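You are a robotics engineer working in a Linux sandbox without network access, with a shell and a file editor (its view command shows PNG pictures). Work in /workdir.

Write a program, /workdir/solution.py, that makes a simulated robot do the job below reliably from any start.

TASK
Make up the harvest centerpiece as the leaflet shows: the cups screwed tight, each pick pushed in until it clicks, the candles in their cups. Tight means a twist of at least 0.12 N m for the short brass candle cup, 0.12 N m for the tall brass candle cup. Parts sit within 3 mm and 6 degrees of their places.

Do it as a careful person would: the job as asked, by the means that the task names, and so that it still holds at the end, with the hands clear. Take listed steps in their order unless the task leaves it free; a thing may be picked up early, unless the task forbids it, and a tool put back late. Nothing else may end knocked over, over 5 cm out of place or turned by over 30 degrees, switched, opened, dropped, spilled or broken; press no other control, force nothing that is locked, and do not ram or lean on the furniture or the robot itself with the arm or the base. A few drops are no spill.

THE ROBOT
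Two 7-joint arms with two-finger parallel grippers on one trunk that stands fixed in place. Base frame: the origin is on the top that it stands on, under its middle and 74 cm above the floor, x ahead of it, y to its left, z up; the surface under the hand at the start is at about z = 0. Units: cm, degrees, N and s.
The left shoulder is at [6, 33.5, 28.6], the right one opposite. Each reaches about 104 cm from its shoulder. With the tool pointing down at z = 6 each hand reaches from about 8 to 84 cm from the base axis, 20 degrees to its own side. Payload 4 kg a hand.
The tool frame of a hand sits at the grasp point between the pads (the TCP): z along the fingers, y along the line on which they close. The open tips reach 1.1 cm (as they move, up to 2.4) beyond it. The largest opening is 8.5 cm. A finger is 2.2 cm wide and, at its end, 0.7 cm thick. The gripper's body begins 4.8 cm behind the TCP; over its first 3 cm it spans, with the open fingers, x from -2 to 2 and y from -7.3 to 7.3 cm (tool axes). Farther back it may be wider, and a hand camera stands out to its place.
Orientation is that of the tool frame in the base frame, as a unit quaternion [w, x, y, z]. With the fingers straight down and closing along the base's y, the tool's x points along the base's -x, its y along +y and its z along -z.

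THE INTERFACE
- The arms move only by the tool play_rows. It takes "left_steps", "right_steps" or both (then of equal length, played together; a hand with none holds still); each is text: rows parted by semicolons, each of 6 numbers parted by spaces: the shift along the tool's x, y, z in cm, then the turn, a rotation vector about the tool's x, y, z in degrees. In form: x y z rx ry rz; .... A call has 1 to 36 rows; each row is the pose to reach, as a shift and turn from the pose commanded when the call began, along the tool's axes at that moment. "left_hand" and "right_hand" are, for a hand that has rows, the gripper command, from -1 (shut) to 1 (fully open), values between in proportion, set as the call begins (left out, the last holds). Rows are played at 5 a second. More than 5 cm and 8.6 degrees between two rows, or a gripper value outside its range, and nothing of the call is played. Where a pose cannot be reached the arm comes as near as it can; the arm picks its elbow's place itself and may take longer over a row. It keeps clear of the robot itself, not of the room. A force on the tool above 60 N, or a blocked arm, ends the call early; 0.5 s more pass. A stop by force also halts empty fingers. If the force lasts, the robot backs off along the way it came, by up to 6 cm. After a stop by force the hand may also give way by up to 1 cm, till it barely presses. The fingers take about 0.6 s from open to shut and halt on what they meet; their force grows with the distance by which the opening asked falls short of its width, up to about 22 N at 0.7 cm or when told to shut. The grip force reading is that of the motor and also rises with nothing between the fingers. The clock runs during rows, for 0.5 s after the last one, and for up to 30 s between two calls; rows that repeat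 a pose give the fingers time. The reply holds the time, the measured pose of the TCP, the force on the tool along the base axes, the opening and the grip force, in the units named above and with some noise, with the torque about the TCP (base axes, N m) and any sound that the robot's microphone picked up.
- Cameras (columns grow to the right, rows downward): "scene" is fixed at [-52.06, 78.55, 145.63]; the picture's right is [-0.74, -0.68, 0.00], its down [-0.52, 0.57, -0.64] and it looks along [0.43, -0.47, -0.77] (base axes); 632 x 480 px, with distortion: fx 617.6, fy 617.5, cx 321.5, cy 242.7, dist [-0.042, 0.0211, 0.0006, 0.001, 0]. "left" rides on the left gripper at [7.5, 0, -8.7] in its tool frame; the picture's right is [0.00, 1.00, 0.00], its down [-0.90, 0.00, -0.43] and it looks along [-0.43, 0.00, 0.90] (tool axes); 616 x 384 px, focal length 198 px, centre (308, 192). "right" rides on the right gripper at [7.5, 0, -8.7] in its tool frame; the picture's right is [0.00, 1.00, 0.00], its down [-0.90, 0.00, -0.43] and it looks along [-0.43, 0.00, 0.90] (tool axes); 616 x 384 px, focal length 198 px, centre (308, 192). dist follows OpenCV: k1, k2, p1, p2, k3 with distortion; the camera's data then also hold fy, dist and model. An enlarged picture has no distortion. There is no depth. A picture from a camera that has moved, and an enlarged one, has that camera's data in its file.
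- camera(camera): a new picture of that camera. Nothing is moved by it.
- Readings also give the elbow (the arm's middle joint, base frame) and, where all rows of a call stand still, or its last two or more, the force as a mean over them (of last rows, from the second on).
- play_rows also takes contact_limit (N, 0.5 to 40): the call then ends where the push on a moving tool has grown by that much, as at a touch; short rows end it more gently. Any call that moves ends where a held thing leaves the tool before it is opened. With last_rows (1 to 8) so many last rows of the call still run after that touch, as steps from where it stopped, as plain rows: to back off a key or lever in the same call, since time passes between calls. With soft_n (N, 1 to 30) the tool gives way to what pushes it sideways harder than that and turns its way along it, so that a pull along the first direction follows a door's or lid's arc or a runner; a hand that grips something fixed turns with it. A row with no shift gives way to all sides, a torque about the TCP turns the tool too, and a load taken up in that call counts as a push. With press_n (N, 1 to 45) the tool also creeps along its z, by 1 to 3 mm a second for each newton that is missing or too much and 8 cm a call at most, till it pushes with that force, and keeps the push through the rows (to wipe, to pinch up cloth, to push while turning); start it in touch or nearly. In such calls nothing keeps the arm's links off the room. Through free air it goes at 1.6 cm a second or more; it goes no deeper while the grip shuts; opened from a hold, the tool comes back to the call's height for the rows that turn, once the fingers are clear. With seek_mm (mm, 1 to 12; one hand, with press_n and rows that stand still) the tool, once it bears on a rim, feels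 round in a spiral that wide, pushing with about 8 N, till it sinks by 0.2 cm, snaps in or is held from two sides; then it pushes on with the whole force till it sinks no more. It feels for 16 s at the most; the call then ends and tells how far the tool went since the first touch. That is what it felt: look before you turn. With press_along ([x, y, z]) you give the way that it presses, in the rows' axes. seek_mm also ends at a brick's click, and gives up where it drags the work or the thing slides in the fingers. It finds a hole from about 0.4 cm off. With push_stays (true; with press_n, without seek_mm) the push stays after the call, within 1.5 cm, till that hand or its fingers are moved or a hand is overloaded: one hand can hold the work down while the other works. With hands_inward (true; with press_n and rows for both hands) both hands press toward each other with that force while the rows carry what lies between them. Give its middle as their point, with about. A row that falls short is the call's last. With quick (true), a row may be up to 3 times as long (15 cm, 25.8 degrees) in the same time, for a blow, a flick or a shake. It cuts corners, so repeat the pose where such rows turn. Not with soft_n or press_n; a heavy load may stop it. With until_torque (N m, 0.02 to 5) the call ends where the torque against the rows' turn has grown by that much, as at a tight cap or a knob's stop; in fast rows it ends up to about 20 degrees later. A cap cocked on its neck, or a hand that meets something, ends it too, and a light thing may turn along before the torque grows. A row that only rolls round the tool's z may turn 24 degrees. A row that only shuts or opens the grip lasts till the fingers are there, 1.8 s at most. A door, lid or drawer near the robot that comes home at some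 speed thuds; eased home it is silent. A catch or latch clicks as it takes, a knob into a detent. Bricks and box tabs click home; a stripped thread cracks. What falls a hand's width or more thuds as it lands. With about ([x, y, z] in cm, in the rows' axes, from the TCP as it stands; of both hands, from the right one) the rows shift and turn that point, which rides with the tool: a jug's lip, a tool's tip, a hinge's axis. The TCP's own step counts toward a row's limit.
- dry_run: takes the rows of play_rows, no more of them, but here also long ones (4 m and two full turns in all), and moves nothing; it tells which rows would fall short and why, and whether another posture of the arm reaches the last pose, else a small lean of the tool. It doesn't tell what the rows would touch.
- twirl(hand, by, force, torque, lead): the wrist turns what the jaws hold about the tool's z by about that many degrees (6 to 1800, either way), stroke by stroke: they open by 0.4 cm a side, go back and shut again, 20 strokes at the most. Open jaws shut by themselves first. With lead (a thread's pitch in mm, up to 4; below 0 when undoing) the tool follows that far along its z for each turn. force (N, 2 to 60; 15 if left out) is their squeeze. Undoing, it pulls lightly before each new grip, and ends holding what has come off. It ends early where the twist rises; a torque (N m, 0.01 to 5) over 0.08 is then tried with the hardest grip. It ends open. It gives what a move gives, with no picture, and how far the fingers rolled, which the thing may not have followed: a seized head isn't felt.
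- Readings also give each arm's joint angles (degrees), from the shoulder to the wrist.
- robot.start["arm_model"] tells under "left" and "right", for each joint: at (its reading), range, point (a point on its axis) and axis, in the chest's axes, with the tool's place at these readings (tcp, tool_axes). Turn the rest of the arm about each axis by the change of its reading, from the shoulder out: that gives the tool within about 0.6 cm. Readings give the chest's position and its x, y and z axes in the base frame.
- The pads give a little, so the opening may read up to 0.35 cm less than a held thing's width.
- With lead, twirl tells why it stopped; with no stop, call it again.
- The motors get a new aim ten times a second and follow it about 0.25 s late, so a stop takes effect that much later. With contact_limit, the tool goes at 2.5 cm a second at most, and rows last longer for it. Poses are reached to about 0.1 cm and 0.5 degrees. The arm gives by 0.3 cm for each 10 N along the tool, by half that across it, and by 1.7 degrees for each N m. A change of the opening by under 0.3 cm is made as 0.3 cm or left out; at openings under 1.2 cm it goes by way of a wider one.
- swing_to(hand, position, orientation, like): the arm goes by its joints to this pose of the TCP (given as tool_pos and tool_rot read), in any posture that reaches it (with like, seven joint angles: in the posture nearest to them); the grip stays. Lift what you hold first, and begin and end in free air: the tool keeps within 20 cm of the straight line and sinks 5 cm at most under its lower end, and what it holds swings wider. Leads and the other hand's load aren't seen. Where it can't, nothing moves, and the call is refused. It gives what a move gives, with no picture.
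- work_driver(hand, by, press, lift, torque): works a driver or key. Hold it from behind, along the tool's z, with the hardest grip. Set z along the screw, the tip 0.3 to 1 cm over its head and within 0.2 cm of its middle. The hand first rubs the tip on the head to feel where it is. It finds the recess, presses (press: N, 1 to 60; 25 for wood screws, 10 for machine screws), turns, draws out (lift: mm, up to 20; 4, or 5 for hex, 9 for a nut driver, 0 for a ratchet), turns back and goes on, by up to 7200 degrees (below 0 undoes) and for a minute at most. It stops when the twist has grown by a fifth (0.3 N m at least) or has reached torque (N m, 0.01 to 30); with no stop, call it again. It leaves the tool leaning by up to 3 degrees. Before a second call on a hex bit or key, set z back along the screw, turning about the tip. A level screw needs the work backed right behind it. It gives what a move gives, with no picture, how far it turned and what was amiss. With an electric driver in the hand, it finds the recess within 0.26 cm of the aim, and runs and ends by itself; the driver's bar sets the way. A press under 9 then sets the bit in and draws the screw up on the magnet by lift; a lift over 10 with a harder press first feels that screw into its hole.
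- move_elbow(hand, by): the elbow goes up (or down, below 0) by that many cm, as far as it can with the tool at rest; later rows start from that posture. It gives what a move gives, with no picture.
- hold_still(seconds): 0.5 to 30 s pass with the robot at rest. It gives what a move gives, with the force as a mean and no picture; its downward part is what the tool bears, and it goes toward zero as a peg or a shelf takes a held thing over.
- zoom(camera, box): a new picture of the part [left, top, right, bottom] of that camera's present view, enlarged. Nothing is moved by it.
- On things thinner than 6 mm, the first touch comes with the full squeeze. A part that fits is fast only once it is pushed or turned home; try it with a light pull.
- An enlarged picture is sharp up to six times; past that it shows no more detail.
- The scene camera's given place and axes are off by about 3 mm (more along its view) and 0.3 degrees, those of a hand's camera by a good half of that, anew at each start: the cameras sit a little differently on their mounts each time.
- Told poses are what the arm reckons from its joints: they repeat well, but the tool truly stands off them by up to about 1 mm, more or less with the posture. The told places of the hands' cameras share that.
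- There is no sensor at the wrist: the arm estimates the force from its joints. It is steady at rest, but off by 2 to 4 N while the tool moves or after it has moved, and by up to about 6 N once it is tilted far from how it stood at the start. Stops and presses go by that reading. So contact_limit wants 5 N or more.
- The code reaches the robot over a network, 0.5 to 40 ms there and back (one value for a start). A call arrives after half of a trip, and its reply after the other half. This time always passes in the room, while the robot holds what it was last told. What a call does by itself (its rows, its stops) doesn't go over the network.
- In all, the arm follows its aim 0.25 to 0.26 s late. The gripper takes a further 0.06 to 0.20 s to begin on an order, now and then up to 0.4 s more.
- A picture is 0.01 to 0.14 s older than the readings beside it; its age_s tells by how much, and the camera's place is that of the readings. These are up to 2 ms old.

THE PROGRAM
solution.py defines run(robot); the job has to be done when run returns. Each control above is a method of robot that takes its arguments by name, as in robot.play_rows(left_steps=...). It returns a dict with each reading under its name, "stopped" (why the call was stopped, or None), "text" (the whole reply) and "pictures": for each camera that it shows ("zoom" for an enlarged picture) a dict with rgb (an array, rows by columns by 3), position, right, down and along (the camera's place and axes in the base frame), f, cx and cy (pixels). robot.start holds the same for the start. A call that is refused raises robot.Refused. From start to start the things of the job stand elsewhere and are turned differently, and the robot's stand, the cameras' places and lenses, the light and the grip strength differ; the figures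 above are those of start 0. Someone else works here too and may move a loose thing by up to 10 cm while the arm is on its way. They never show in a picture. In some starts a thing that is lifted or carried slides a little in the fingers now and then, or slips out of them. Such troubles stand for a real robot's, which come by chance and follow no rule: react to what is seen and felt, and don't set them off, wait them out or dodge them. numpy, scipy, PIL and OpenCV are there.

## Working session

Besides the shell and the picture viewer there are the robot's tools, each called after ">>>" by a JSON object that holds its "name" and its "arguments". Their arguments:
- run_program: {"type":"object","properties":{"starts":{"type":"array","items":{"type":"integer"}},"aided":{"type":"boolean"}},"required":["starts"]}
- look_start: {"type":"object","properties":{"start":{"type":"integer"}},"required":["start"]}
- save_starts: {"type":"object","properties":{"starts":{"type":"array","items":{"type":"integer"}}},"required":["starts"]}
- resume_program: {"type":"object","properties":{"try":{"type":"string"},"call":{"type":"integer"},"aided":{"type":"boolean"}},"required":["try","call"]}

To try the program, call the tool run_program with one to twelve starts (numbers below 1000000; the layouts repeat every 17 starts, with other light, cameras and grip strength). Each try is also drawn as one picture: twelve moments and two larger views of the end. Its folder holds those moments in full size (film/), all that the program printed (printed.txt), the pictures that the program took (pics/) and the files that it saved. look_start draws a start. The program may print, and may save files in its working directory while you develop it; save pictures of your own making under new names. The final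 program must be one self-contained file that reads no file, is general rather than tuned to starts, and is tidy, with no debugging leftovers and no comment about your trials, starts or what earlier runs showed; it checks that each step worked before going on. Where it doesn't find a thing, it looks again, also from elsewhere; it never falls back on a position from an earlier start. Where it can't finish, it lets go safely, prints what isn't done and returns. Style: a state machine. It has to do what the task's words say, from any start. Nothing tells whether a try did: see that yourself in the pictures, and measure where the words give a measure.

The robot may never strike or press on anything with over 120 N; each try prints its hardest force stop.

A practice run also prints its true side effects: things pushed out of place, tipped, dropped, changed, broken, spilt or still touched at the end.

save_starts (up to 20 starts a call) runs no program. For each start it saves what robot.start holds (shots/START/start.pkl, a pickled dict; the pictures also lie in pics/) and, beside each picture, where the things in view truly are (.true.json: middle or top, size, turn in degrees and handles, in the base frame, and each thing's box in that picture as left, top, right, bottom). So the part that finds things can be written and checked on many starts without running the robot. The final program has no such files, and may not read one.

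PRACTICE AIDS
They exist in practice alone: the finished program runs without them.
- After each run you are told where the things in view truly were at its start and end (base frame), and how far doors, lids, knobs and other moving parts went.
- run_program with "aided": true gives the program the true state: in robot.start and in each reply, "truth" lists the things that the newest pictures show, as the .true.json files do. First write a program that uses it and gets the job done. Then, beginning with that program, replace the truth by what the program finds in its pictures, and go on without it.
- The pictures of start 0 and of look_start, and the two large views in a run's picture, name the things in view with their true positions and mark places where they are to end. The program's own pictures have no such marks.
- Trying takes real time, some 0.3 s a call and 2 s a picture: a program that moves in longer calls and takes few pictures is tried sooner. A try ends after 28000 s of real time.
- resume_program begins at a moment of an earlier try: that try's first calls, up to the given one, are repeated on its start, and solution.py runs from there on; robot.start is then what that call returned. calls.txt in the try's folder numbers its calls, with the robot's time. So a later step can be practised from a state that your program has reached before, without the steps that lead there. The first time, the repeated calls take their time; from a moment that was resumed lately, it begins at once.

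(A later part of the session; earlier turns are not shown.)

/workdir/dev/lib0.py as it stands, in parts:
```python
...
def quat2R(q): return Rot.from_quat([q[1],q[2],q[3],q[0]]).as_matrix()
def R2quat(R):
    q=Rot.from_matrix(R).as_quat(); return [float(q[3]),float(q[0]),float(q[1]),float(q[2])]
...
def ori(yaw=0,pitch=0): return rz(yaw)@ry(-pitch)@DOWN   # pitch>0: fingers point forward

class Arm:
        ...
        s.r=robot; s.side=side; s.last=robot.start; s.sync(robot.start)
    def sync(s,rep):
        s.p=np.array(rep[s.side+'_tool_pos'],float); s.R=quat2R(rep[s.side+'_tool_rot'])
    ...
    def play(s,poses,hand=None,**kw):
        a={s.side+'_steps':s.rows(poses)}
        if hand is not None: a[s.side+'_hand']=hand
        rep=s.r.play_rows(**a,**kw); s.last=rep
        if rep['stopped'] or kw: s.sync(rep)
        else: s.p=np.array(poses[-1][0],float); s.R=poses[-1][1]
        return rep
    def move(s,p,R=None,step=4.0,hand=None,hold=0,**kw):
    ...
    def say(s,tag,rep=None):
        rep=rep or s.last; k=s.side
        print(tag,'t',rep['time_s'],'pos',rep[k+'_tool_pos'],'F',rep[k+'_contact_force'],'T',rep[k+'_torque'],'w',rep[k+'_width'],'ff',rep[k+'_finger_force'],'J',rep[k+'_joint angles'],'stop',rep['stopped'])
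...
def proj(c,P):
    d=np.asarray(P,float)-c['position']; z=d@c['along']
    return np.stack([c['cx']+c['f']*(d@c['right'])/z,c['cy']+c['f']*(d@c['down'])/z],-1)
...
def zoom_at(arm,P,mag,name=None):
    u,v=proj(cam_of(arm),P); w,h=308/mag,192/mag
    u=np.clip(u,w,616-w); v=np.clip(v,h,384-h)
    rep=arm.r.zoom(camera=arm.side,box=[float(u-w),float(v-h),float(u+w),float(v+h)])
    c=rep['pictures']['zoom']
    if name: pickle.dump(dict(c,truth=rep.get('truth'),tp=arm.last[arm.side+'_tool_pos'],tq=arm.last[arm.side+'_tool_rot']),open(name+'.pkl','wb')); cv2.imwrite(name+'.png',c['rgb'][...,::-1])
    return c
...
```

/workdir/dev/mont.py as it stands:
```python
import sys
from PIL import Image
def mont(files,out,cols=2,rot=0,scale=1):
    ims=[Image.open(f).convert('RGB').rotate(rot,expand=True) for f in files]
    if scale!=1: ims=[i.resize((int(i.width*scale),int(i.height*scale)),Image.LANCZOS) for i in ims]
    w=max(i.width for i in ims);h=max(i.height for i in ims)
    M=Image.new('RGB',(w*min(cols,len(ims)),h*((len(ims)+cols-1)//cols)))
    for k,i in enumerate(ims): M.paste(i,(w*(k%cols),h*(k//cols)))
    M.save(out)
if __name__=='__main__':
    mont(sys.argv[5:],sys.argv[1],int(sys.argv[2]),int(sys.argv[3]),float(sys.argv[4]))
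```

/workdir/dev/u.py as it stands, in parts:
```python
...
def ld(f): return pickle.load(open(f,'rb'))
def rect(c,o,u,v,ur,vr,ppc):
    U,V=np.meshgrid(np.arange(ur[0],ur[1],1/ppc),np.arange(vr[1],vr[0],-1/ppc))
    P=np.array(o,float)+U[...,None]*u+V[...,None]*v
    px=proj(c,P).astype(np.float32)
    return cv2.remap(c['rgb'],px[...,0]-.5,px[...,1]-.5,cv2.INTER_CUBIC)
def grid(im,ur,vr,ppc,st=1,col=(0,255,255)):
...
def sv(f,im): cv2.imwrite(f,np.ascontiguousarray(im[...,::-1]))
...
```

View /workdir/dev/a.png

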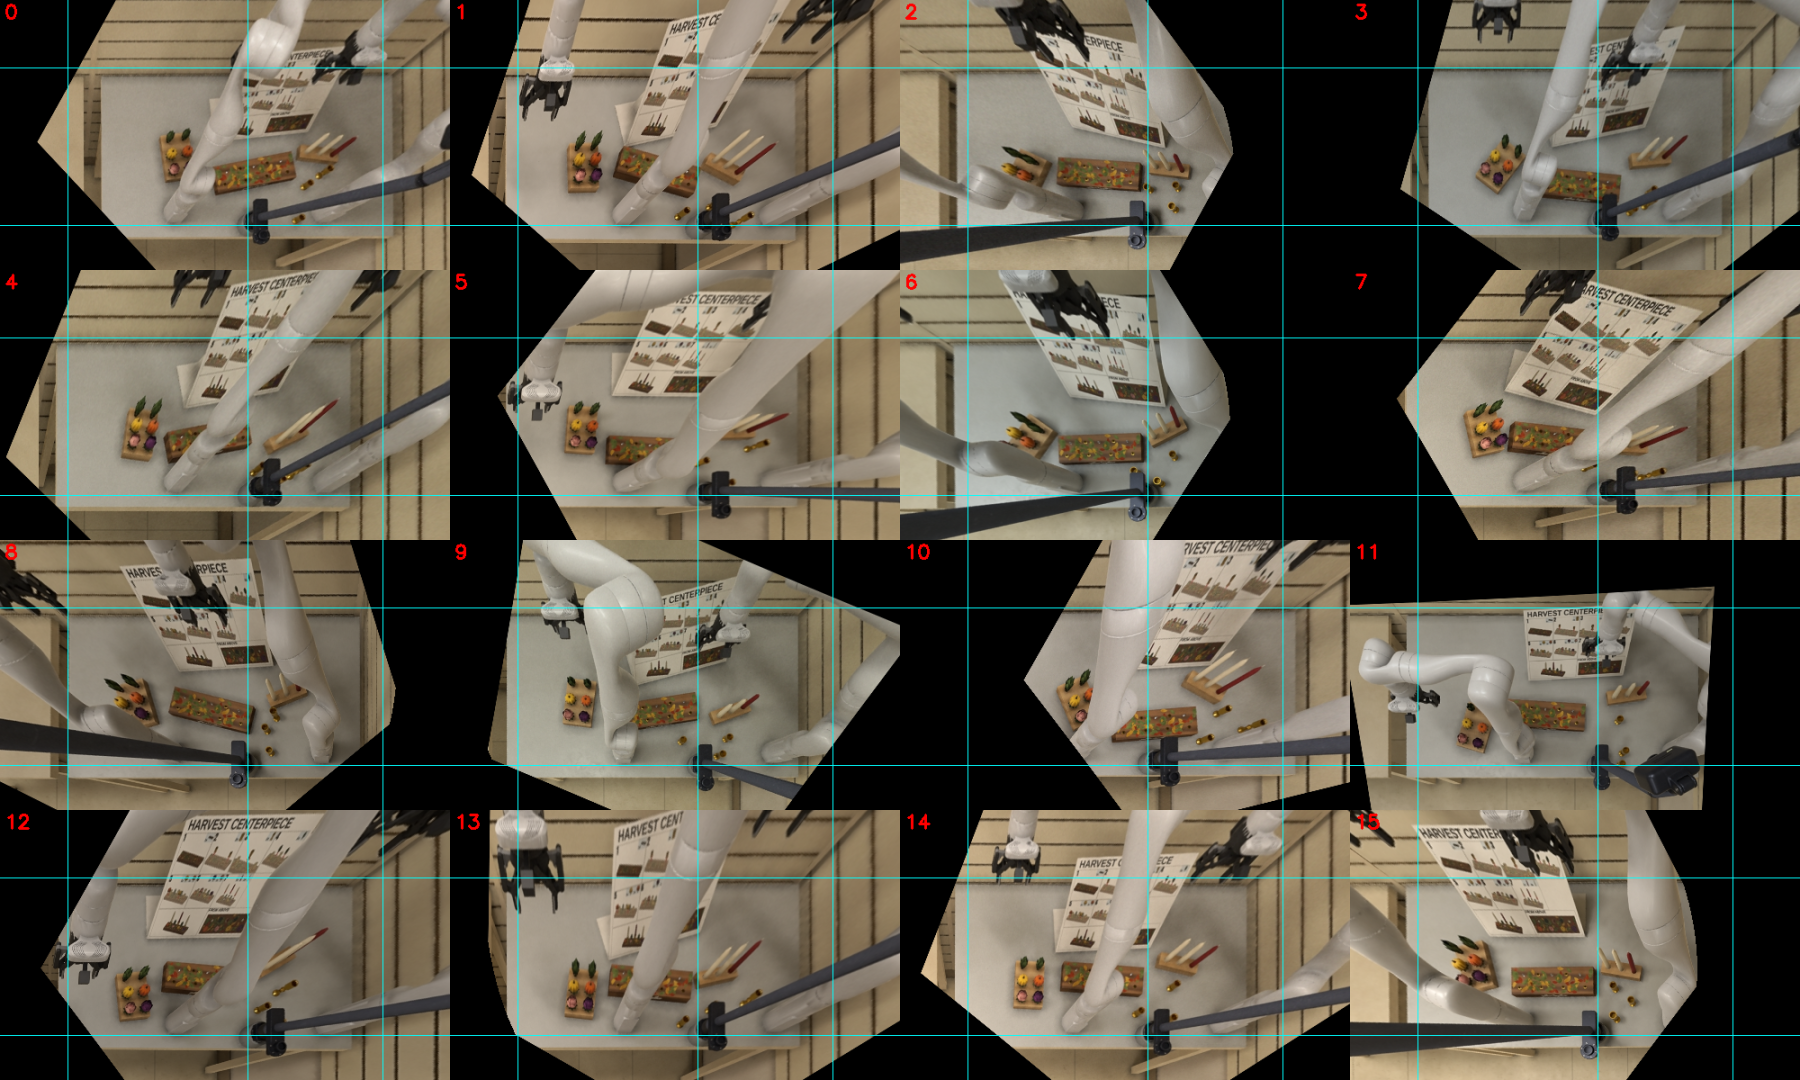

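```bash
cd /workdir
mkdir -p src; cat > dev/kin.py <<'EOF'
def spin(axis, deg):
    """Rotation matrices about one unit axis, for an array of angles in degrees."""
    a = np.radians(np.asarray(deg, float))[..., None, None]
    k = np.array([[0, -axis[2], axis[1]], [axis[2], 0, -axis[0]], [-axis[1], axis[0], 0]])
    return np.eye(3) + np.sin(a) * k + (1 - np.cos(a)) * (k @ k)
class Chain:
    def __init__(self, model, chest):
        self.q0 = np.array(model['at'], float)
        self.limits = np.array(model['range'], float)
        self.points = np.array(model['point'], float) + chest
        self.axes = np.array(model['axis'], float); self.axes/=np.linalg.norm(self.axes,axis=1)[:,None]
        self.tcp = np.array(model['tcp'], float) + chest
        self.tool = Rot.from_matrix(np.array(model['tool_axes'], float).T).as_matrix()
    def forward(self, q):
        q = np.atleast_2d(q); n = len(q)
        R = np.tile(np.eye(3), (n, 1, 1)); t = np.zeros((n, 3))
        pts = np.empty((n, 7, 3)); axes = np.empty((n, 7, 3))
        for i in range(7):
            pts[:, i] = R @ self.points[i] + t
            axes[:, i] = R @ self.axes[i]
            R = R @ spin(self.axes[i], q[:, i] - self.q0[i])
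            t = pts[:, i] - R @ self.points[i]
        return R @ self.tcp + t, R @ self.tool, pts, axes
    def solve(self, p, R, seed, rounds=25):
        q = np.array(np.atleast_2d(seed), float); free=[0,1,3,4,5,6]
        for _ in range(rounds):
            tp, tR, pts, axes = self.forward(q)
            e = np.concatenate([(p - tp) / 30, Rot.from_matrix(R @ tR.transpose(0, 2, 1)).as_rotvec()], 1)
            J = np.concatenate([np.cross(axes, tp[:, None] - pts) / 30, axes], 2)[:, free]
            dq = np.linalg.solve(J @ J.transpose(0, 2, 1) + 1e-4 * np.eye(6), J @ e[..., None])[..., 0]
            dq *= np.minimum(1, .5 / (np.abs(dq).max(1, keepdims=True) + 1e-9))
            q[:, free] += np.degrees(dq)
        q=(q+180)%360-180
        return q, np.linalg.norm(e, axis=1) < 1e-3
EOF
python3 - <<'EOF'
import sys; sys.path.insert(0,'/workdir/dev')
from u import *
exec(open('dev/kin.py').read())
D=[ld(f'shots/{s}/start.pkl') for s in range(17)]
for side in ('left','right'):
    ch=Chain(D[0]['arm_model'][side],np.array(D[0]['chest position']))
    for d in D[::3]:
        p,R,pts,_=ch.forward(d[side+'_joint angles']); print(side,(p[0]-d[side+'_tool_pos']).round(2),Rot.from_matrix(R[0].T@quat2R(d[side+'_tool_rot'])).as_rotvec(degrees=True).round(2))
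    p,R,pts,ax=ch.forward(np.zeros(7)); print(p.round(2),R.round(2),pts.round(2),ax.round(2))
    if side=='left':
        for q,P in (([15.9, 40.2, -36.9, 130.3, 57.6, 27.4, 89.6],[29.15, 11.6, 2.4]),([62.3, 53.7, -30.1, 77.5, 29.3, 56.4, 31.2],[17.91, -22.63, 5.7]),([-9.1, 49.1, -161.7, 106.0, 45.3, 96.5, 137.6],[11.39, 8.67, 47.53])): print(ch.forward(q)[0]-P)
EOF
```

```text
left [ 0.   -0.03  0.01] [-0.03  0.06  0.03]
left [-0.04  0.01 -0.01] [ 0.03 -0.02  0.03]
left [-0.   -0.04  0.01] [-0.06  0.01  0.03]
left [-0.04 -0.   -0.03] [-0.04 -0.    0.05]
left [ 0.   -0.04 -0.04] [ 0.01 -0.03  0.01]
left [-0.01 -0.08  0.  ] [-0.12  0.03 -0.02]
[[  6.    32.87 133.03]] [[[-1. -0. -0.]
  [ 0. -1. -0.]
  [-0. -0.  1.]]] [[[  6.    33.    15.74]
  [  6.    33.54  28.57]
  [  6.    34.17  49.62]
  [  6.    33.54  70.65]
  [  6.    32.9   91.49]
  [  5.99  32.88 102.08]
  [  5.99  32.87 118.83]]] [[[ 0.  0. -1.]
  [-0.  1.  0.]
  [-0. -0.  1.]
  [ 0.  1. -0.]
  [ 0.  0.  1.]
  [ 0.  1. -0.]
  [-0. -0.  1.]]]
[[ 0.00620419 -0.00783999 -0.04771463]]
[[ 0.06450994  0.01004142 -0.02104271]]
[[ 0.02974768 -0.02701272  0.02279606]]
right [-0.07  0.02  0.01] [-0.02  0.02  0.04]
right [-0.01  0.02  0.04] [ 0.09  0.08 -0.03]
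right [-0.03  0.03 -0.02] [ 0.   -0.04 -0.01]
right [-0.01  0.    0.01] [ 0.02 -0.02  0.02]
right [0.01 0.03 0.03] [ 0.11  0.06 -0.01]
right [-0.01 -0.    0.03] [ 0.1   0.05 -0.1 ]
[[  5.99 -32.85 133.03]] [[[-1.  0. -0.]
  [-0. -1.  0.]
  [-0.  0.  1.]]] [[[  6.   -33.    15.74]
  [  6.   -33.54  28.57]
  [  6.   -34.17  49.62]
  [  6.   -33.54  70.65]
  [  6.   -32.9   91.48]
  [  6.   -32.88 102.08]
  [  5.99 -32.86 118.83]]] [[[ 0.  0.  1.]
  [-0.  1.  0.]
  [ 0.  0. -1.]
  [-0.  1. -0.]
  [ 0. -0. -1.]
  [-0.  1. -0.]
  [ 0. -0. -1.]]]
```

```bash
cd /workdir; python3 - <<'EOF'
s=open('dev/lib0.py').read()
s=s.replace("""        if rep['stopped'] or kw: s.sync(rep)
""","""        if rep['stopped'] or kw or np.linalg.norm(np.array(rep[s.side+'_tool_pos'])-poses[-1][0])>.5: s.sync(rep)
""")
s=s.replace("""    def sync(s,rep):""","""    def swing(s,p,R,q3=0):
        ch=Chain(s.r.start['arm_model'][s.side],np.array([0,0,28.57])); sg=1 if s.side=='right' else -1
        az=np.degrees(np.arctan2(p[1]+33*sg,p[0]-6))
        q,ok=ch.solve(np.array(p,float),R,[[az*sg,20,q3,90,0,70,a] for a in (-120,0,120)])
        q=q[ok][0]
        rep=s.r.swing_to(hand=s.side,position=[float(v) for v in p],orientation=R2quat(R),like=[float(v) for v in q])
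        s.last=rep; s.p=np.array(p,float); s.R=R
        print('swing',q.round(1),rep[s.side+'_joint angles'],rep[s.side+'_tool_pos'],rep['time_s'],rep['stopped'])
    def sync(s,rep):""")
s+=open('dev/kin.py').read()
s+='''
def show(rep,side='left'):
    o='right' if side=='left' else 'left'
    print('  |'.join(l.replace(side+'_','') for l in rep['text'].split('\\n') if not l.startswith((o,'chest',side+'_elbow',side+'_tool_rot',side+'_joint',side+' joints','hardest','stops so'))))
def tr(robot,name):
    rep=robot.camera(camera='scene')
    print('   TRUE',[ (t['name'][:9],t['centre'],t['yaw'],t['tilt']) for t in rep['truth'] if any(n in t['name'] for n in name)])
def scene_zoom(robot,P,mag,name):
    c=robot.start['pictures']['scene']; u,v=proj(c,P); w,h=316/mag,240/mag
    u=np.clip(u,w,632-w); v=np.clip(v,h,480-h)
    rep=robot.zoom(camera='scene',box=[float(u-w),float(v-h),float(u+w),float(v+h)]); c=rep['pictures']['zoom']
    pickle.dump(c,open(name+'.pkl','wb')); cv2.imwrite(name+'.png',c['rgb'][...,::-1])
'''
open('dev/lib0.py','w').write(s)
EOF
cat > dev/e3.py <<'EOF'
def run(robot):
    L=Arm(robot,'left'); Rr=Arm(robot,'right')
    Rr.swing([32,-22,44],ori(90,50))
    L.swing([30,15,25],ori(10,0))
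    zoom_at(Rr,[30,15,34],3.2,'h1')
    L.swing([30,15,25],ori(90,0))
    zoom_at(Rr,[30,15,34],3.2,'h2')
    L.move(L.p,hand=-0.35,hold=3)
    zoom_at(Rr,[30,15,34],3.2,'h3')
    Rr.swing([55,-36,42],ori(20,0))
    L.swing([17.1,-25.1,22],ori(30,0))
    L.move([17.1,-25.1,10],hand=0.2); L.say('l')
    zoom_at(L,[17.1,-25.1,2],3,'a1')
    L.move([17.1,-25.1,3.5],step=2,hold=1); L.say('at cup')
    rep=L.move(L.p,hand=-1,hold=3); show(rep)
    zoom_at(L,[17.1,-25.1,2],2.5,'a2')
    L.move([17.1,-25.1,20]); L.say('up')
    L.swing([22.4,10.6,15],ori(0,0))
    zoom_at(L,L.p,2.5,'a3')
    L.move([22.4,10.6,8.5],hold=2); L.say('near')
    zoom_at(L,L.p-[0,0,3],3,'a4')
    tr(robot,['cup','board'])
    rep=L.move([22.4,10.6,6.0],step=.2,contact_limit=6); show(rep)
    tr(robot,['cup','board'])
    rep=L.move(L.p,hold=5,press_n=8,seek_mm=4); show(rep)
    tr(robot,['cup','board'])
    zoom_at(L,L.p-[0,0,3],3,'a5')
    rep=robot.twirl(hand='left',by=360,force=20,torque=0.2,lead=1.25); show(rep); L.sync(rep)
    tr(robot,['cup','board'])
    zoom_at(L,L.p-[0,0,3],3,'a6')
    rep=robot.twirl(hand='left',by=1800,force=20,torque=0.2,lead=1.25); show(rep); L.sync(rep)
    tr(robot,['cup','board'])
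    zoom_at(L,L.p-[0,0,3],3,'a7')
    L.move(L.p+[0,0,10])
EOF
cat dev/lib0.py dev/e3.py > solution.py
```

```text
(no output)
```

>>> {"name": "run_program", "arguments": {"starts": [0], "aided": true}}

```text
start 0: the program crashed; ended at 26 s after 9 calls; force stops 0; side effects: none; picture: runs/007_start0/film.png
truly, at the start (base frame, cm): centerpiece board middle [22.5, -1.6, 1.9], turned -79.0 degrees; cream taper candle middle [30.7, -30.2, 7.4], turned -97.0 degrees; red taper candle middle [30.0, -35.8, 7.4], turned -97.0 degrees; cream taper candle middle [31.5, -24.7, 7.4], turned -97.0 degrees; short brass candle cup middle [2.0, -21.3, 2.1], turned -67.0 degrees; tall brass candle cup middle [22.0, -31.8, 3.3], turned -92.0 degrees; short brass candle cup middle [17.1, -25.1, 2.1], turned -107.0 degrees; orange velvet pumpkin pick middle [30.1, 28.7, 4.3], turned -82.0 degrees; pink peony pick middle [22.5, 34.4, 4.0], turned -82.0 degrees; yellow velvet pumpkin pick middle [29.2, 35.4, 4.3], turned -82.0 degrees; purple peony pick middle [23.4, 27.7, 4.0], turned -82.0 degrees; green leaf pick middle [35.9, 36.4, 5.2], turned -82.0 degrees; green leaf pick middle [36.9, 29.6, 5.2], turned -82.0 degrees; centerpiece leaflet middle [48.9, -4.8, 13.3], turned -84.0 degrees; pick holder middle [29.7, 32.0, 1.4], turned -82.0 degrees; taper holder middle [30.7, -30.2, 1.3], turned -97.0 degrees
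truly, at the end (base frame, cm): centerpiece board middle [22.5, -1.6, 1.9], turned -79.0 degrees; cream taper candle middle [30.7, -30.2, 7.4], turned -97.0 degrees; red taper candle middle [30.0, -35.8, 7.4], turned -97.0 degrees; cream taper candle middle [31.5, -24.7, 7.4], turned -97.0 degrees; short brass candle cup middle [2.0, -21.3, 2.1], turned -67.0 degrees; tall brass candle cup middle [22.0, -31.8, 3.3], turned -92.0 degrees; short brass candle cup middle [17.1, -25.1, 2.1], turned -107.0 degrees; orange velvet pumpkin pick middle [30.1, 28.7, 4.3], turned -82.0 degrees; pink peony pick middle [22.5, 34.4, 4.0], turned -82.0 degrees; yellow velvet pumpkin pick middle [29.2, 35.4, 4.3], turned -82.0 degrees; purple peony pick middle [23.4, 27.7, 4.0], turned -82.0 degrees; green leaf pick middle [35.9, 36.4, 5.2], turned -82.0 degrees; green leaf pick middle [36.9, 29.6, 5.2], turned -82.0 degrees; pick holder middle [29.7, 32.0, 1.4], turned -82.0 degrees; centerpiece leaflet middle [48.9, -4.8, 13.3], turned -84.0 degrees
swing [-26.3  -2.4   0.  104.8 -44.4 101.2 -63.2] [-13.9, -2.7, 11.8, 105.2, -44.2, 100.7, -63.7] [32.01, -21.95, 44.01] 10.8 None
swing [ 36.6   3.    0.  114.8   0.   62.2 133.4] [32.9, 3.0, -4.1, 114.8, 0.3, 62.2, 132.9] [29.93, 14.99, 25.02] 13.0 None
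swing [ 36.6   3.    0.  114.8   0.   62.2  53.4] [34.7, 3.0, -1.9, 114.8, 0.0, 62.1, 53.5] [29.96, 15.03, 24.99] 17.8 None
swing [  -3.7   25.8    0.    52.2    0.   102.  -156.3] [-1.9, 25.9, 3.1, 52.1, -1.2, 102.2, -155.5] [55.0, -35.98, 42.01] 25.6 None
Traceback (most recent call last):
  File "solution.py", line 128, in run
    L.swing([17.1,-25.1,22],ori(30,0))
    ~~~~~~~^^^^^^^^^^^^^^^^^^^^^^^^^^^
  File "solution.py", line 21, in swing
    rep=s.r.swing_to(hand=s.side,position=[float(v) for v in p],orientation=R2quat(R),like=[float(v) for v in q])
Refused: it found no way there; nothing moved
```

```bash
cd /workdir; P=$(ls -d runs/*|tail -1); cut -c1-520 $P/printed.txt; python3 dev/mont.py dev/a.png 3 180 1 $P/h1.png $P/h2.png $P/h3.png $P/a2.png $P/a3.png $P/a4.png $P/a5.png $P/a6.png $P/a7.png
```

```text
swing [-26.3  -2.4   0.  104.8 -44.4 101.2 -63.2] [-13.9, -2.7, 11.8, 105.2, -44.2, 100.7, -63.7] [32.01, -21.95, 44.01] 10.8 None
swing [ 36.6   3.    0.  114.8   0.   62.2 133.4] [32.9, 3.0, -4.1, 114.8, 0.3, 62.2, 132.9] [29.93, 14.99, 25.02] 13.0 None
swing [ 36.6   3.    0.  114.8   0.   62.2  53.4] [34.7, 3.0, -1.9, 114.8, 0.0, 62.1, 53.5] [29.96, 15.03, 24.99] 17.8 None
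swing [  -3.7   25.8    0.    52.2    0.   102.  -156.3] [-1.9, 25.9, 3.1, 52.1, -1.2, 102.2, -155.5] [55.0, -35.98, 42.01] 25.6 None
Traceback (most recent call last):
  File "solution.py", line 128, in run
    L.swing([17.1,-25.1,22],ori(30,0))
    ~~~~~~~^^^^^^^^^^^^^^^^^^^^^^^^^^^
  File "solution.py", line 21, in swing
    rep=s.r.swing_to(hand=s.side,position=[float(v) for v in p],orientation=R2quat(R),like=[float(v) for v in q])
Refused: it found no way there; nothing movedTraceback (most recent call last):
  File "/workdir/dev/mont.py", line 11, in <module>
    mont(sys.argv[5:],sys.argv[1],int(sys.argv[2]),int(sys.argv[3]),float(sys.argv[4]))
    ~~~~^^^^^^^^^^^^^^^^^^^^^^^^^^^^^^^^^^^^^^^^^^^^^^^^^^^^^^^^^^^^^^^^^^^^^^^^^^^^^^^
  File "/workdir/dev/mont.py", line 4, in mont
    ims=[Image.open(f).convert('RGB').rotate(rot,expand=True) for f in files]
         ~~~~~~~~~~^^^
    fp = builtins.open(filename, "rb")
FileNotFoundError: [Errno 2] No such file or directory: 'runs/007_start0/a2.png'
```

```bash
cd /workdir; python3 - <<'EOF'
import sys; sys.path.insert(0,'/workdir/dev')
from u import *
t=[]
for n,yaw in (('h1',10),('h2',90),('h3',90)):
    c=ld(f'runs/007_start0/{n}.pkl'); R=ori(yaw,0); u=R[:,0] if n=='h1' else R[:,1]
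    t.append(grid(rect(c,[30,15,25],u,np.array([0,0,1.]),(-11,11),(-4,26),26),(-11,11),(-4,26),26))
sv('dev/a.png',np.hstack(t))
EOF
```

```text
(no output)
```

View /workdir/dev/a.png

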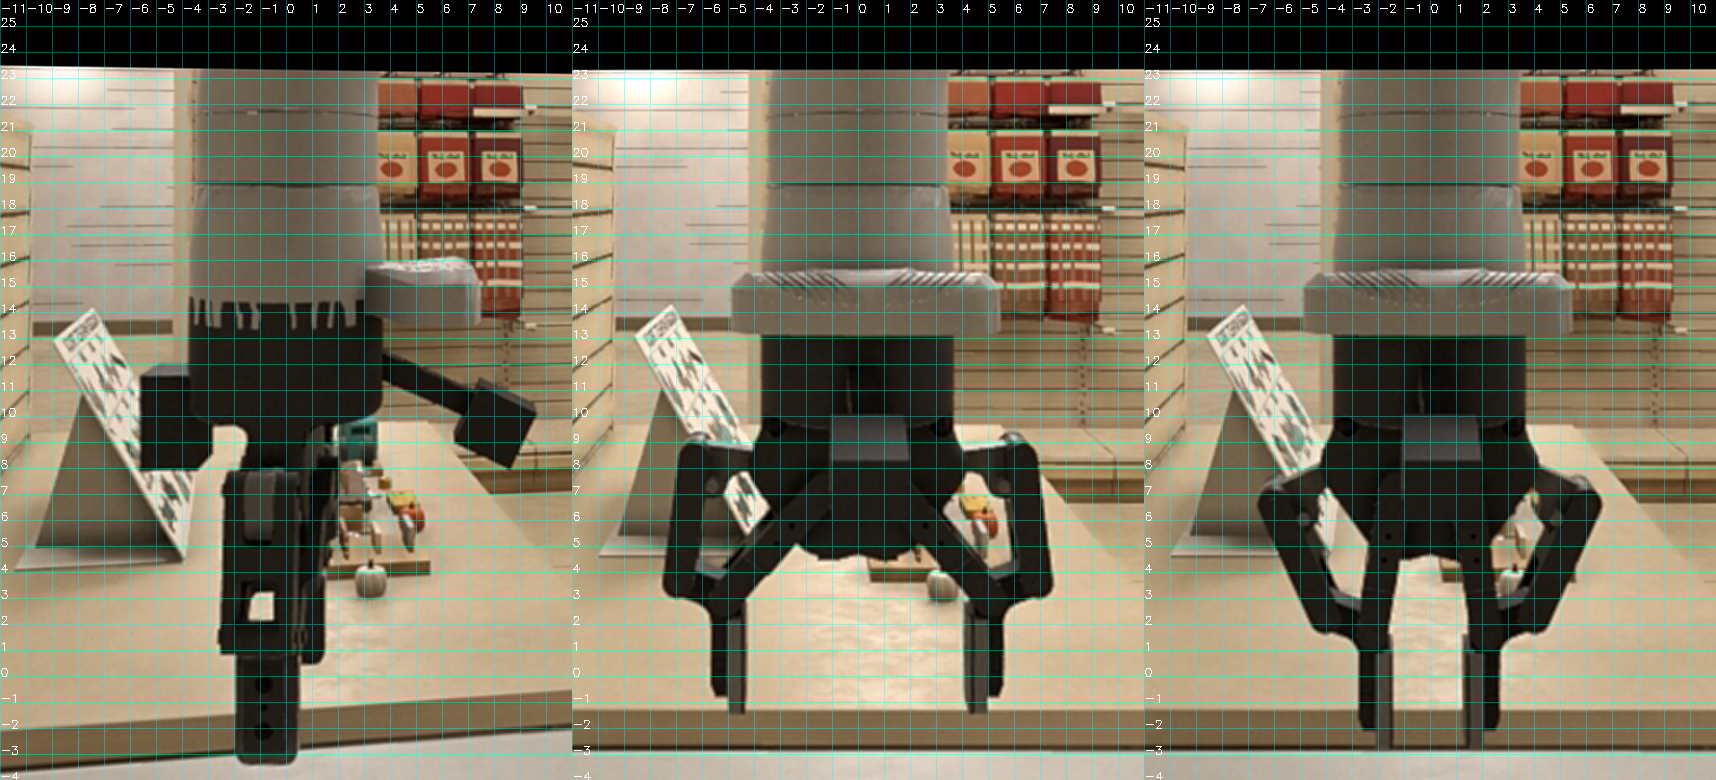

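```bash
cd /workdir
cat > src/10_head.py <<'EOF'
"""Assemble the harvest centerpiece: screw on the cups, click in the picks, set in the candles.

Units are cm, degrees, N and s.  Places are in the robot's base frame unless a name says otherwise.
"""
from dataclasses import dataclass, field

import cv2
import numpy as np
from scipy import ndimage
from scipy.optimize import least_squares
from scipy.spatial.transform import Rotation

UP = np.array([0.0, 0.0, 1.0])
TOOL_DOWN = np.diag([-1.0, 1.0, -1.0])


def unit(v):
    v = np.asarray(v, float)
    return v / np.linalg.norm(v, axis=-1, keepdims=True)


def spin(axis, degrees):
    """Rotation matrices about a unit axis, for one angle or an array of angles."""
    a = np.radians(np.asarray(degrees, float))[..., None, None]
    k = np.array([[0, -axis[2], axis[1]], [axis[2], 0, -axis[0]], [-axis[1], axis[0], 0]])
    return np.eye(3) + np.sin(a) * k + (1 - np.cos(a)) * (k @ k)


def attitude(heading, lean=0.0):
    """Tool axes with the camera facing along `heading` and the fingers leaning that way by `lean`."""
    return spin(UP, heading) @ spin([0, -1, 0], lean) @ TOOL_DOWN


def angle_between(a, b):
    return float(np.degrees(np.arccos(np.clip(unit(a) @ unit(b), -1, 1))))


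class Trouble(Exception):
    """A step did not work; the state machine decides what to do about it."""

EOF
cat > src/20_kin.py <<'EOF'

# ---------------------------------------------------------------- kinematics and clearance

class Chain:
    """Kinematics of one arm, for many postures at once."""

    def __init__(self, model, chest):
        self.readings = np.array(model["at"], float)
        self.limits = np.array(model["range"], float)
        self.points = np.array(model["point"], float) + chest
        self.axes = unit(model["axis"])
        self.tcp = np.array(model["tcp"], float) + chest
        self.tool = Rotation.from_matrix(np.array(model["tool_axes"], float).T).as_matrix()
        self.shoulder = np.array([*self.points[0, :2], self.points[1, 2]])
        self.upper = np.linalg.norm(self.points[3] - self.points[1])
        self.fore = np.linalg.norm(self.points[5] - self.points[3])
        self.hand = np.linalg.norm(self.tcp - self.points[5])
        self.sense = np.sign(self.axes[0, 2])

    def forward(self, q):
        """TCP places, tool axes, joint places and joint axes."""
        q = np.atleast_2d(q)
        turn, shift = np.tile(np.eye(3), (len(q), 1, 1)), np.zeros((len(q), 3))
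        points, axes = np.empty((len(q), 7, 3)), np.empty((len(q), 7, 3))
        for i in range(7):
            points[:, i] = turn @ self.points[i] + shift
            axes[:, i] = turn @ self.axes[i]
            turn = turn @ spin(self.axes[i], q[:, i] - self.readings[i])
            shift = points[:, i] - turn @ self.points[i]
        return turn @ self.tcp + shift, turn @ self.tool, points, axes

    def inverse(self, place, axes):
        """Elbow-up postures for the poses, and by how many degrees each stays inside its limits."""
        place, axes = np.reshape(place, (-1, 3)), np.reshape(axes, (-1, 3, 3))
        wrist = place - self.hand * axes[:, :, 2] - self.shoulder
        span = np.linalg.norm(wrist, axis=1)
        a, b = self.upper, self.fore
        bend = np.degrees(np.arccos(np.clip((span ** 2 - a * a - b * b) / (2 * a * b), -1, 0.999)))
        rise = np.degrees(np.arccos(np.clip((span ** 2 + a * a - b * b) / (2 * a * span), -1, 1)))
        bearing = np.degrees(np.arctan2(wrist[:, 1], wrist[:, 0]))
        pitch = np.degrees(np.arccos(wrist[:, 2] / span)) - rise
        forearm = spin(UP, bearing) @ spin([0, 1, 0], pitch + bend)
        rest = forearm.transpose(0, 2, 1) @ axes @ spin(UP, 180)
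        q = np.stack([self.sense * bearing, pitch, 0 * span, bend,
                      -self.sense * np.degrees(np.arctan2(rest[:, 1, 2], rest[:, 0, 2])),
                      np.degrees(np.arccos(np.clip(rest[:, 2, 2], -1, 1))),
                      -self.sense * np.degrees(np.arctan2(rest[:, 2, 1], -rest[:, 2, 0]))], axis=1)
        free = [0, 1, 3, 4, 5, 6]
        for _ in range(5):
            tcp, tool, points, hinges = self.forward(q)
            twist = Rotation.from_matrix(axes @ tool.transpose(0, 2, 1)).as_rotvec()
            error = np.concatenate([(place - tcp) / 30, twist], axis=1)
            jac = np.concatenate([np.cross(hinges, tcp[:, None] - points) / 30, hinges], axis=2)[:, free]
            step = np.linalg.solve(jac @ jac.transpose(0, 2, 1) + 1e-5 * np.eye(6), jac @ error[..., None])
            q[:, free] += np.degrees(np.clip(step[..., 0], -0.2, 0.2))
        q = (q + 180) % 360 - 180
        room = np.minimum(q - self.limits[:, 0], self.limits[:, 1] - q).min(axis=1)
        room = np.minimum(room, np.minimum(q[:, 3] - 8, q[:, 5] - 8))
        return q, np.where(np.linalg.norm(error, axis=1) < 2e-3, room, -99.0)

    def spheres(self, q, opening=8.5, load=()):
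        """Balls that cover the hand, its load, the forearm and the upper arm: centres and radii."""
        tcp, tool, points, _ = self.forward(q)
        balls = np.array(hand_balls(opening) + list(load))
        along = np.linspace(0, 1, 8)[None, :, None]
        centres = [tcp[:, None] + np.einsum("nij,sj->nsi", tool, balls[:, :3]),
                   points[:, 5:6] + along * (points[:, 3:4] - points[:, 5:6]),
                   points[:, 3:4] + along[:, 1:] * (points[:, 1:2] - points[:, 3:4])]
        radii = [balls[:, 3], [5.3, 4.3, 4.3, 4.3, 4.4, 4.6, 5.2, 6.3], [5.6, 5, 5, 5, 5, 5.6, 6.2]]
        return np.concatenate(centres, axis=1), np.concatenate(radii)


def finger_reach(opening):
    """How far the finger tips stand beyond the TCP."""
    return 2.45 - 1.35 * (opening / 8.5) ** 2.5


def hand_balls(opening):
    """The gripper, its camera and the wrist as balls (x, y, z, radius) in the tool frame."""
    tip, half = finger_reach(opening), opening / 2
    balls = [(0, 0, z, 4.0) for z in (-12.5, -16, -20, -24, -27)]
    balls += [(0, 0, -6.9, 2.1), (-4.6, 0, -9, 1.7), (-4.6, 0, -11, 1.7), (8, 0, -9.7, 2), (5.3, 0, -11.5, 1)]
    balls += [(5.5, y, -14.8, 2.1) for y in (-3, 0, 3)]
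    for s in (-1, 1):
        balls += [(x, s * (half + 0.6), tip - back, 0.7) for x in (-0.5, 0.5) for back in (0.6, 1.7, 2.9)]
        balls += [(x, s * (half + 0.8), tip - 4.5, 1.0) for x in (-1, 1)]
        balls += [(0, s * (half + 2.0), tip - 5.2, 1.4), (0, s * (half / 2 + 4.1), tip / 2 - 6.4, 1.5),
                  (0, s * 5.8, -7.9, 1.6), (0, s * 2.4, -7, 2.1)]
    return balls


class Space:
    """What an arm has to keep clear of: rods, boxes and the flat bounds of the work place."""

    def __init__(self, rods=(), boxes=(), bounds=()):
        self.rods, self.boxes, self.bounds = list(rods), list(boxes), list(bounds)

    def __add__(self, other):
        return Space(self.rods + other.rods, self.boxes + other.boxes, self.bounds + other.bounds)

    def distance(self, points):
        nearest = np.full(points.shape[:-1], 99.0)
        for a, b, radius in self.rods:
            nearest = np.minimum(nearest, rod_distance(points, np.asarray(a), np.asarray(b)) - radius)
        for centre, axes, half in self.boxes:
            out = np.abs((points - centre) @ axes) - half
            gap = np.linalg.norm(np.maximum(out, 0), axis=-1) + np.minimum(out.max(axis=-1), 0)
            nearest = np.minimum(nearest, gap)
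        for normal, offset in self.bounds:
            nearest = np.minimum(nearest, points @ np.asarray(normal, float) - offset)
        return nearest


def rod_distance(points, a, b):
    way, rel = b - a, points - a
    share = np.clip((rel * way).sum(axis=-1) / ((way * way).sum(axis=-1) + 1e-9), 0, 1)
    return np.linalg.norm(rel - share[..., None] * way, axis=-1)


POST = Space(rods=[((-0.5, 0, 10), (-16.4, 0, 73), 1.8), ((-16.4, 0, 73), (-13, 0, 97), 7.0),
                   ((0, 0, -1), (0, 0, 1), 5.0), ((0, 0, 0), (0, 0, 7), 3.5)],
             boxes=[(np.array([-1.8, 0, 9.1]), np.eye(3), np.array([9.4, 2.4, 1.3]))])


def column(chain):
    """The part of an arm that never moves out of the way."""
    return Space(rods=[(chain.shoulder * [1, 1, 0], chain.shoulder - [0, 0, 3], 4.8),
                       (chain.shoulder, chain.shoulder, 6.2)])


def body(chain, q):
    """A resting arm as an obstacle."""
    tcp, tool, points, _ = (a[0] for a in chain.forward(q))
    return column(chain) + Space(rods=[
        (points[1], points[3], 5.4), (points[3], points[3], 6.4), (points[3], points[5], 4.8),
        (points[5], tcp - 6 * tool[:, 2], 5.0), (tcp + tool @ [0, -4, -3], tcp + tool @ [0, 4, -3], 4.5),
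        (tcp + tool @ [6, 0, -11], tcp + tool @ [5, 0, -14], 5.0)])


def clearance(chain, q, space, opening=8.5, load=()):
    """The least gap of each posture to the space and to the arm's own column and upper arm."""
    centres, radii = chain.spheres(q, opening, load)
    gap = (space.distance(centres) - radii).min(axis=1)
    near, size = centres[:, :-14], radii[:-14]
    own = np.minimum(column(chain).distance(near),
                     rod_distance(near, centres[:, -8:-7], centres[:, -1:]) - 5.0)
    return np.minimum(gap, (own - size).min(axis=1) - 1.0)

EOF
cat > dev/truthworld.py <<'EOF'
def truth_space(T,skip=()):
    sp=Space(bounds=[((0,0,1),0),((-1,0,0),-65)])
    ymin=0
    for i,t in enumerate(T):
        c=np.array(t['centre'],float); n=t['name']; Rz=spin(UP,t['yaw'])
        if 'leaflet' in n:
            Rl=Rz@spin([1,0,0],60); sp.boxes.append((c*[1,1,0]+Rz@[0,-2,13.3],Rl,np.array([21,15.5,.5])))
            continue
        ymin=min(ymin,c[1])
        if i in skip: continue
        if 'board' in n: sp.boxes.append((c*[1,1,0]+[0,0,1.5],Rz,np.array([17.5,5.8,1.5])))
        elif 'holder' in n: sp.boxes.append((c,Rz,np.array(t['size'])/2))
        else:
            r=t['size'][0]/2; f,top=t['foot_top_z']
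            if 'leaf' in n: r=1.5
            sp.rods.append(((c[0],c[1],r),(c[0],c[1],top-r*(.5 if 'cup' in n else 1.2)),r))
    sp.bounds.append(((0,1,0),min(-44,ymin-15)))
    return sp
EOF
cat > dev/reach.py <<'EOF'
import pickle,json,time
for f in ('src/10_head.py','src/20_kin.py','dev/truthworld.py'): exec(open(f).read())
d=pickle.load(open('shots/0/start.pkl','rb'))
ch={s:Chain(d['arm_model'][s],np.array(d['chest position'])) for s in ('left','right')}
H=np.arange(-180,180,10.)
def best(side,p,lean,sp,op,lift):
    c=ch[side]; o=ch['left' if side=='right' else 'right']
    R=attitude(H,lean); res=[]
    q,room=c.inverse(np.tile(p,(len(H),1)),R); q2,room2=c.inverse(np.tile(p+[0,0,lift],(len(H),1)),R)
    S=sp+POST+column(o)
    cl=np.minimum(clearance(c,q,S,op),clearance(c,q2,S,op)); room=np.minimum(room,room2)
    ok=(room>2)&(cl>.4)
    return ok.sum()
t0=time.time()
for s in range(17):
    T=json.load(open(f'shots/{s}/pics/000_scene.true.json'))['things']
    for cam in ('left','right'):
        for x in json.load(open(f'shots/{s}/pics/000_{cam}.true.json'))['things']:
            if not any(x['centre']==y['centre'] for y in T): T.append(x)
    b=[t for t in T if 'board' in t['name']][0]; Rb=spin(UP,b['yaw']); B=lambda u,v,z: np.array(b['centre'])*[1,1,0]+Rb@[u,v,z]
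    out=[]
    for i,t in enumerate(T):
        if 'cup' in t['name']:
            sp=truth_space(T,[i]); p=np.array([*t['centre'][:2],t['foot_top_z'][1]-.7])
            out.append('%s:%d/%d'%(t['name'][0],best('left',p,0,sp,4.5,5),best('right',p,0,sp,4.5,5)))
    sp=truth_space(T)
    out.append('| studs '+' '.join('%d/%d'%(best('left',B(u,2.2,z),0,sp,4,4),best('right',B(u,2.2,z),0,sp,4,4)) for u,z in((-12,6.5),(0,8.9),(12,6.5))))
    out.append('| holes '+' '.join(','.join('%d'%best('left',B(u,v,6.3),l,sp,5.5,5) for l in (15,25,35)) for u,v in((-14,-2.8),(-4.7,-2.8),(-6,2.7),(14,-2.8))))
    out.append('| picks')
    for i,t in enumerate(T):
        if 'peony' in t['name'] or 'orange' in t['name']:
            out.append(t['name'][:2]+':'+','.join('%d'%best('left',np.array([*t['centre'][:2],6.2]),l,truth_space(T,[i]),5.5,5) for l in (15,25,35)))
    print(s,' '.join(out))
print(time.time()-t0)
EOF
python3 dev/reach.py
```

```text
0 s:17/0 t:27/0 s:30/0 | studs 34/35 35/35 34/34 | holes 20,21,20 30,24,21 30,28,26 33,30,23 | picks or:13,11,8 pi:4,14,4 pu:10,15,6
1 s:0/13 t:34/0 s:14/16 | studs 0/35 34/35 35/35 | holes 11,15,19 10,15,18 19,20,18 27,20,15 | picks or:14,13,8 pi:21,21,13 pu:13,17,11
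2 s:30/30 t:35/0 s:8/0 | studs 0/34 0/35 34/35 | holes 0,8,11 0,11,16 13,17,19 24,17,14 | picks or:11,11,7 pi:23,23,17 pu:13,17,12
3 s:29/0 t:23/0 s:17/0 | studs 0/34 34/34 34/35 | holes 0,6,13 13,17,15 17,19,20 16,12,11 | picks or:3,9,8 pi:17,18,11 pu:0,13,11
4 s:0/0 t:32/0 s:35/0 | studs 0/34 34/35 35/35 | holes 0,0,13 2,14,16 13,17,19 30,27,22 | picks or:13,13,10 pi:20,21,12 pu:10,15,8
5 s:22/22 t:20/0 s:35/0 | studs 0/35 0/34 34/35 | holes 0,0,12 0,0,12 0,13,16 21,17,16 | picks or:18,15,9 pi:25,21,12 pu:17,18,7
6 s:13/14 t:9/9 s:30/0 | studs 0/34 0/35 34/35 | holes 0,0,9 0,11,15 10,16,18 26,17,16 | picks or:10,12,9 pi:24,23,17
7 s:16/16 t:25/0 s:35/0 | studs 0/34 0/35 35/35 | holes 0,12,15 0,12,16 14,18,20 24,21,15 | picks or:14,12,9 pi:20,21,11 pu:14,17,10
8 s:26/28 t:23/22 s:35/0 | studs 34/35 35/34 35/34 | holes 11,16,19 15,18,20 21,21,23 30,23,22 | picks or:11,11,7 pu:8,15,7
9 s:27/26 t:17/16 s:32/0 | studs 0/34 34/35 35/35 | holes 0,5,14 7,14,18 14,18,20 29,25,21 | picks or:16,14,9 pi:25,24,15 pu:17,19,12
10 s:7/0 t:0/0 s:28/0 | studs 35/34 35/35 34/34 | holes 15,15,14 24,16,11 29,23,20 35,27,27 | picks or:11,12,7 pi:0,6,6
11 s:31/31 t:32/0 s:10/0 | studs 0/34 0/35 35/35 | holes 0,11,13 0,11,15 13,17,19 23,22,21 | picks or:8,11,8 pi:23,22,14 pu:13,17,13
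12 s:19/20 t:35/35 | studs 0/35 35/35 35/34 | holes 5,13,15 6,14,17 16,18,20 26,23,17 | picks or:9,11,9 pi:17,19,13 pu:0,13,8
13 s:0/12 t:34/0 s:19/19 | studs 0/34 0/35 34/35 | holes 0,10,13 0,10,16 12,16,18 21,17,15 | picks or:8,10,9 pi:19,20,15 pu:6,14,12
14 s:9/9 t:16/16 s:31/30 | studs 0/35 35/35 35/34 | holes 4,14,15 8,14,18 17,19,21 28,25,23 | picks or:12,13,9 pi:21,21,15 pu:11,16,8
15 s:19/20 t:21/21 s:35/0 | studs 0/34 34/35 34/34 | holes 0,9,15 6,14,18 16,18,20 29,21,17 | picks or:19,13,9 pi:23,21,10 pu:18,18,9
16 s:0/0 t:35/34 s:20/0 | studs 0/34 35/35 34/35 | holes 0,0,12 7,14,18 14,17,19 29,25,21 | picks or:17,13,10 pi:24,22,10 pu:18,20,8
6.703202486038208
```

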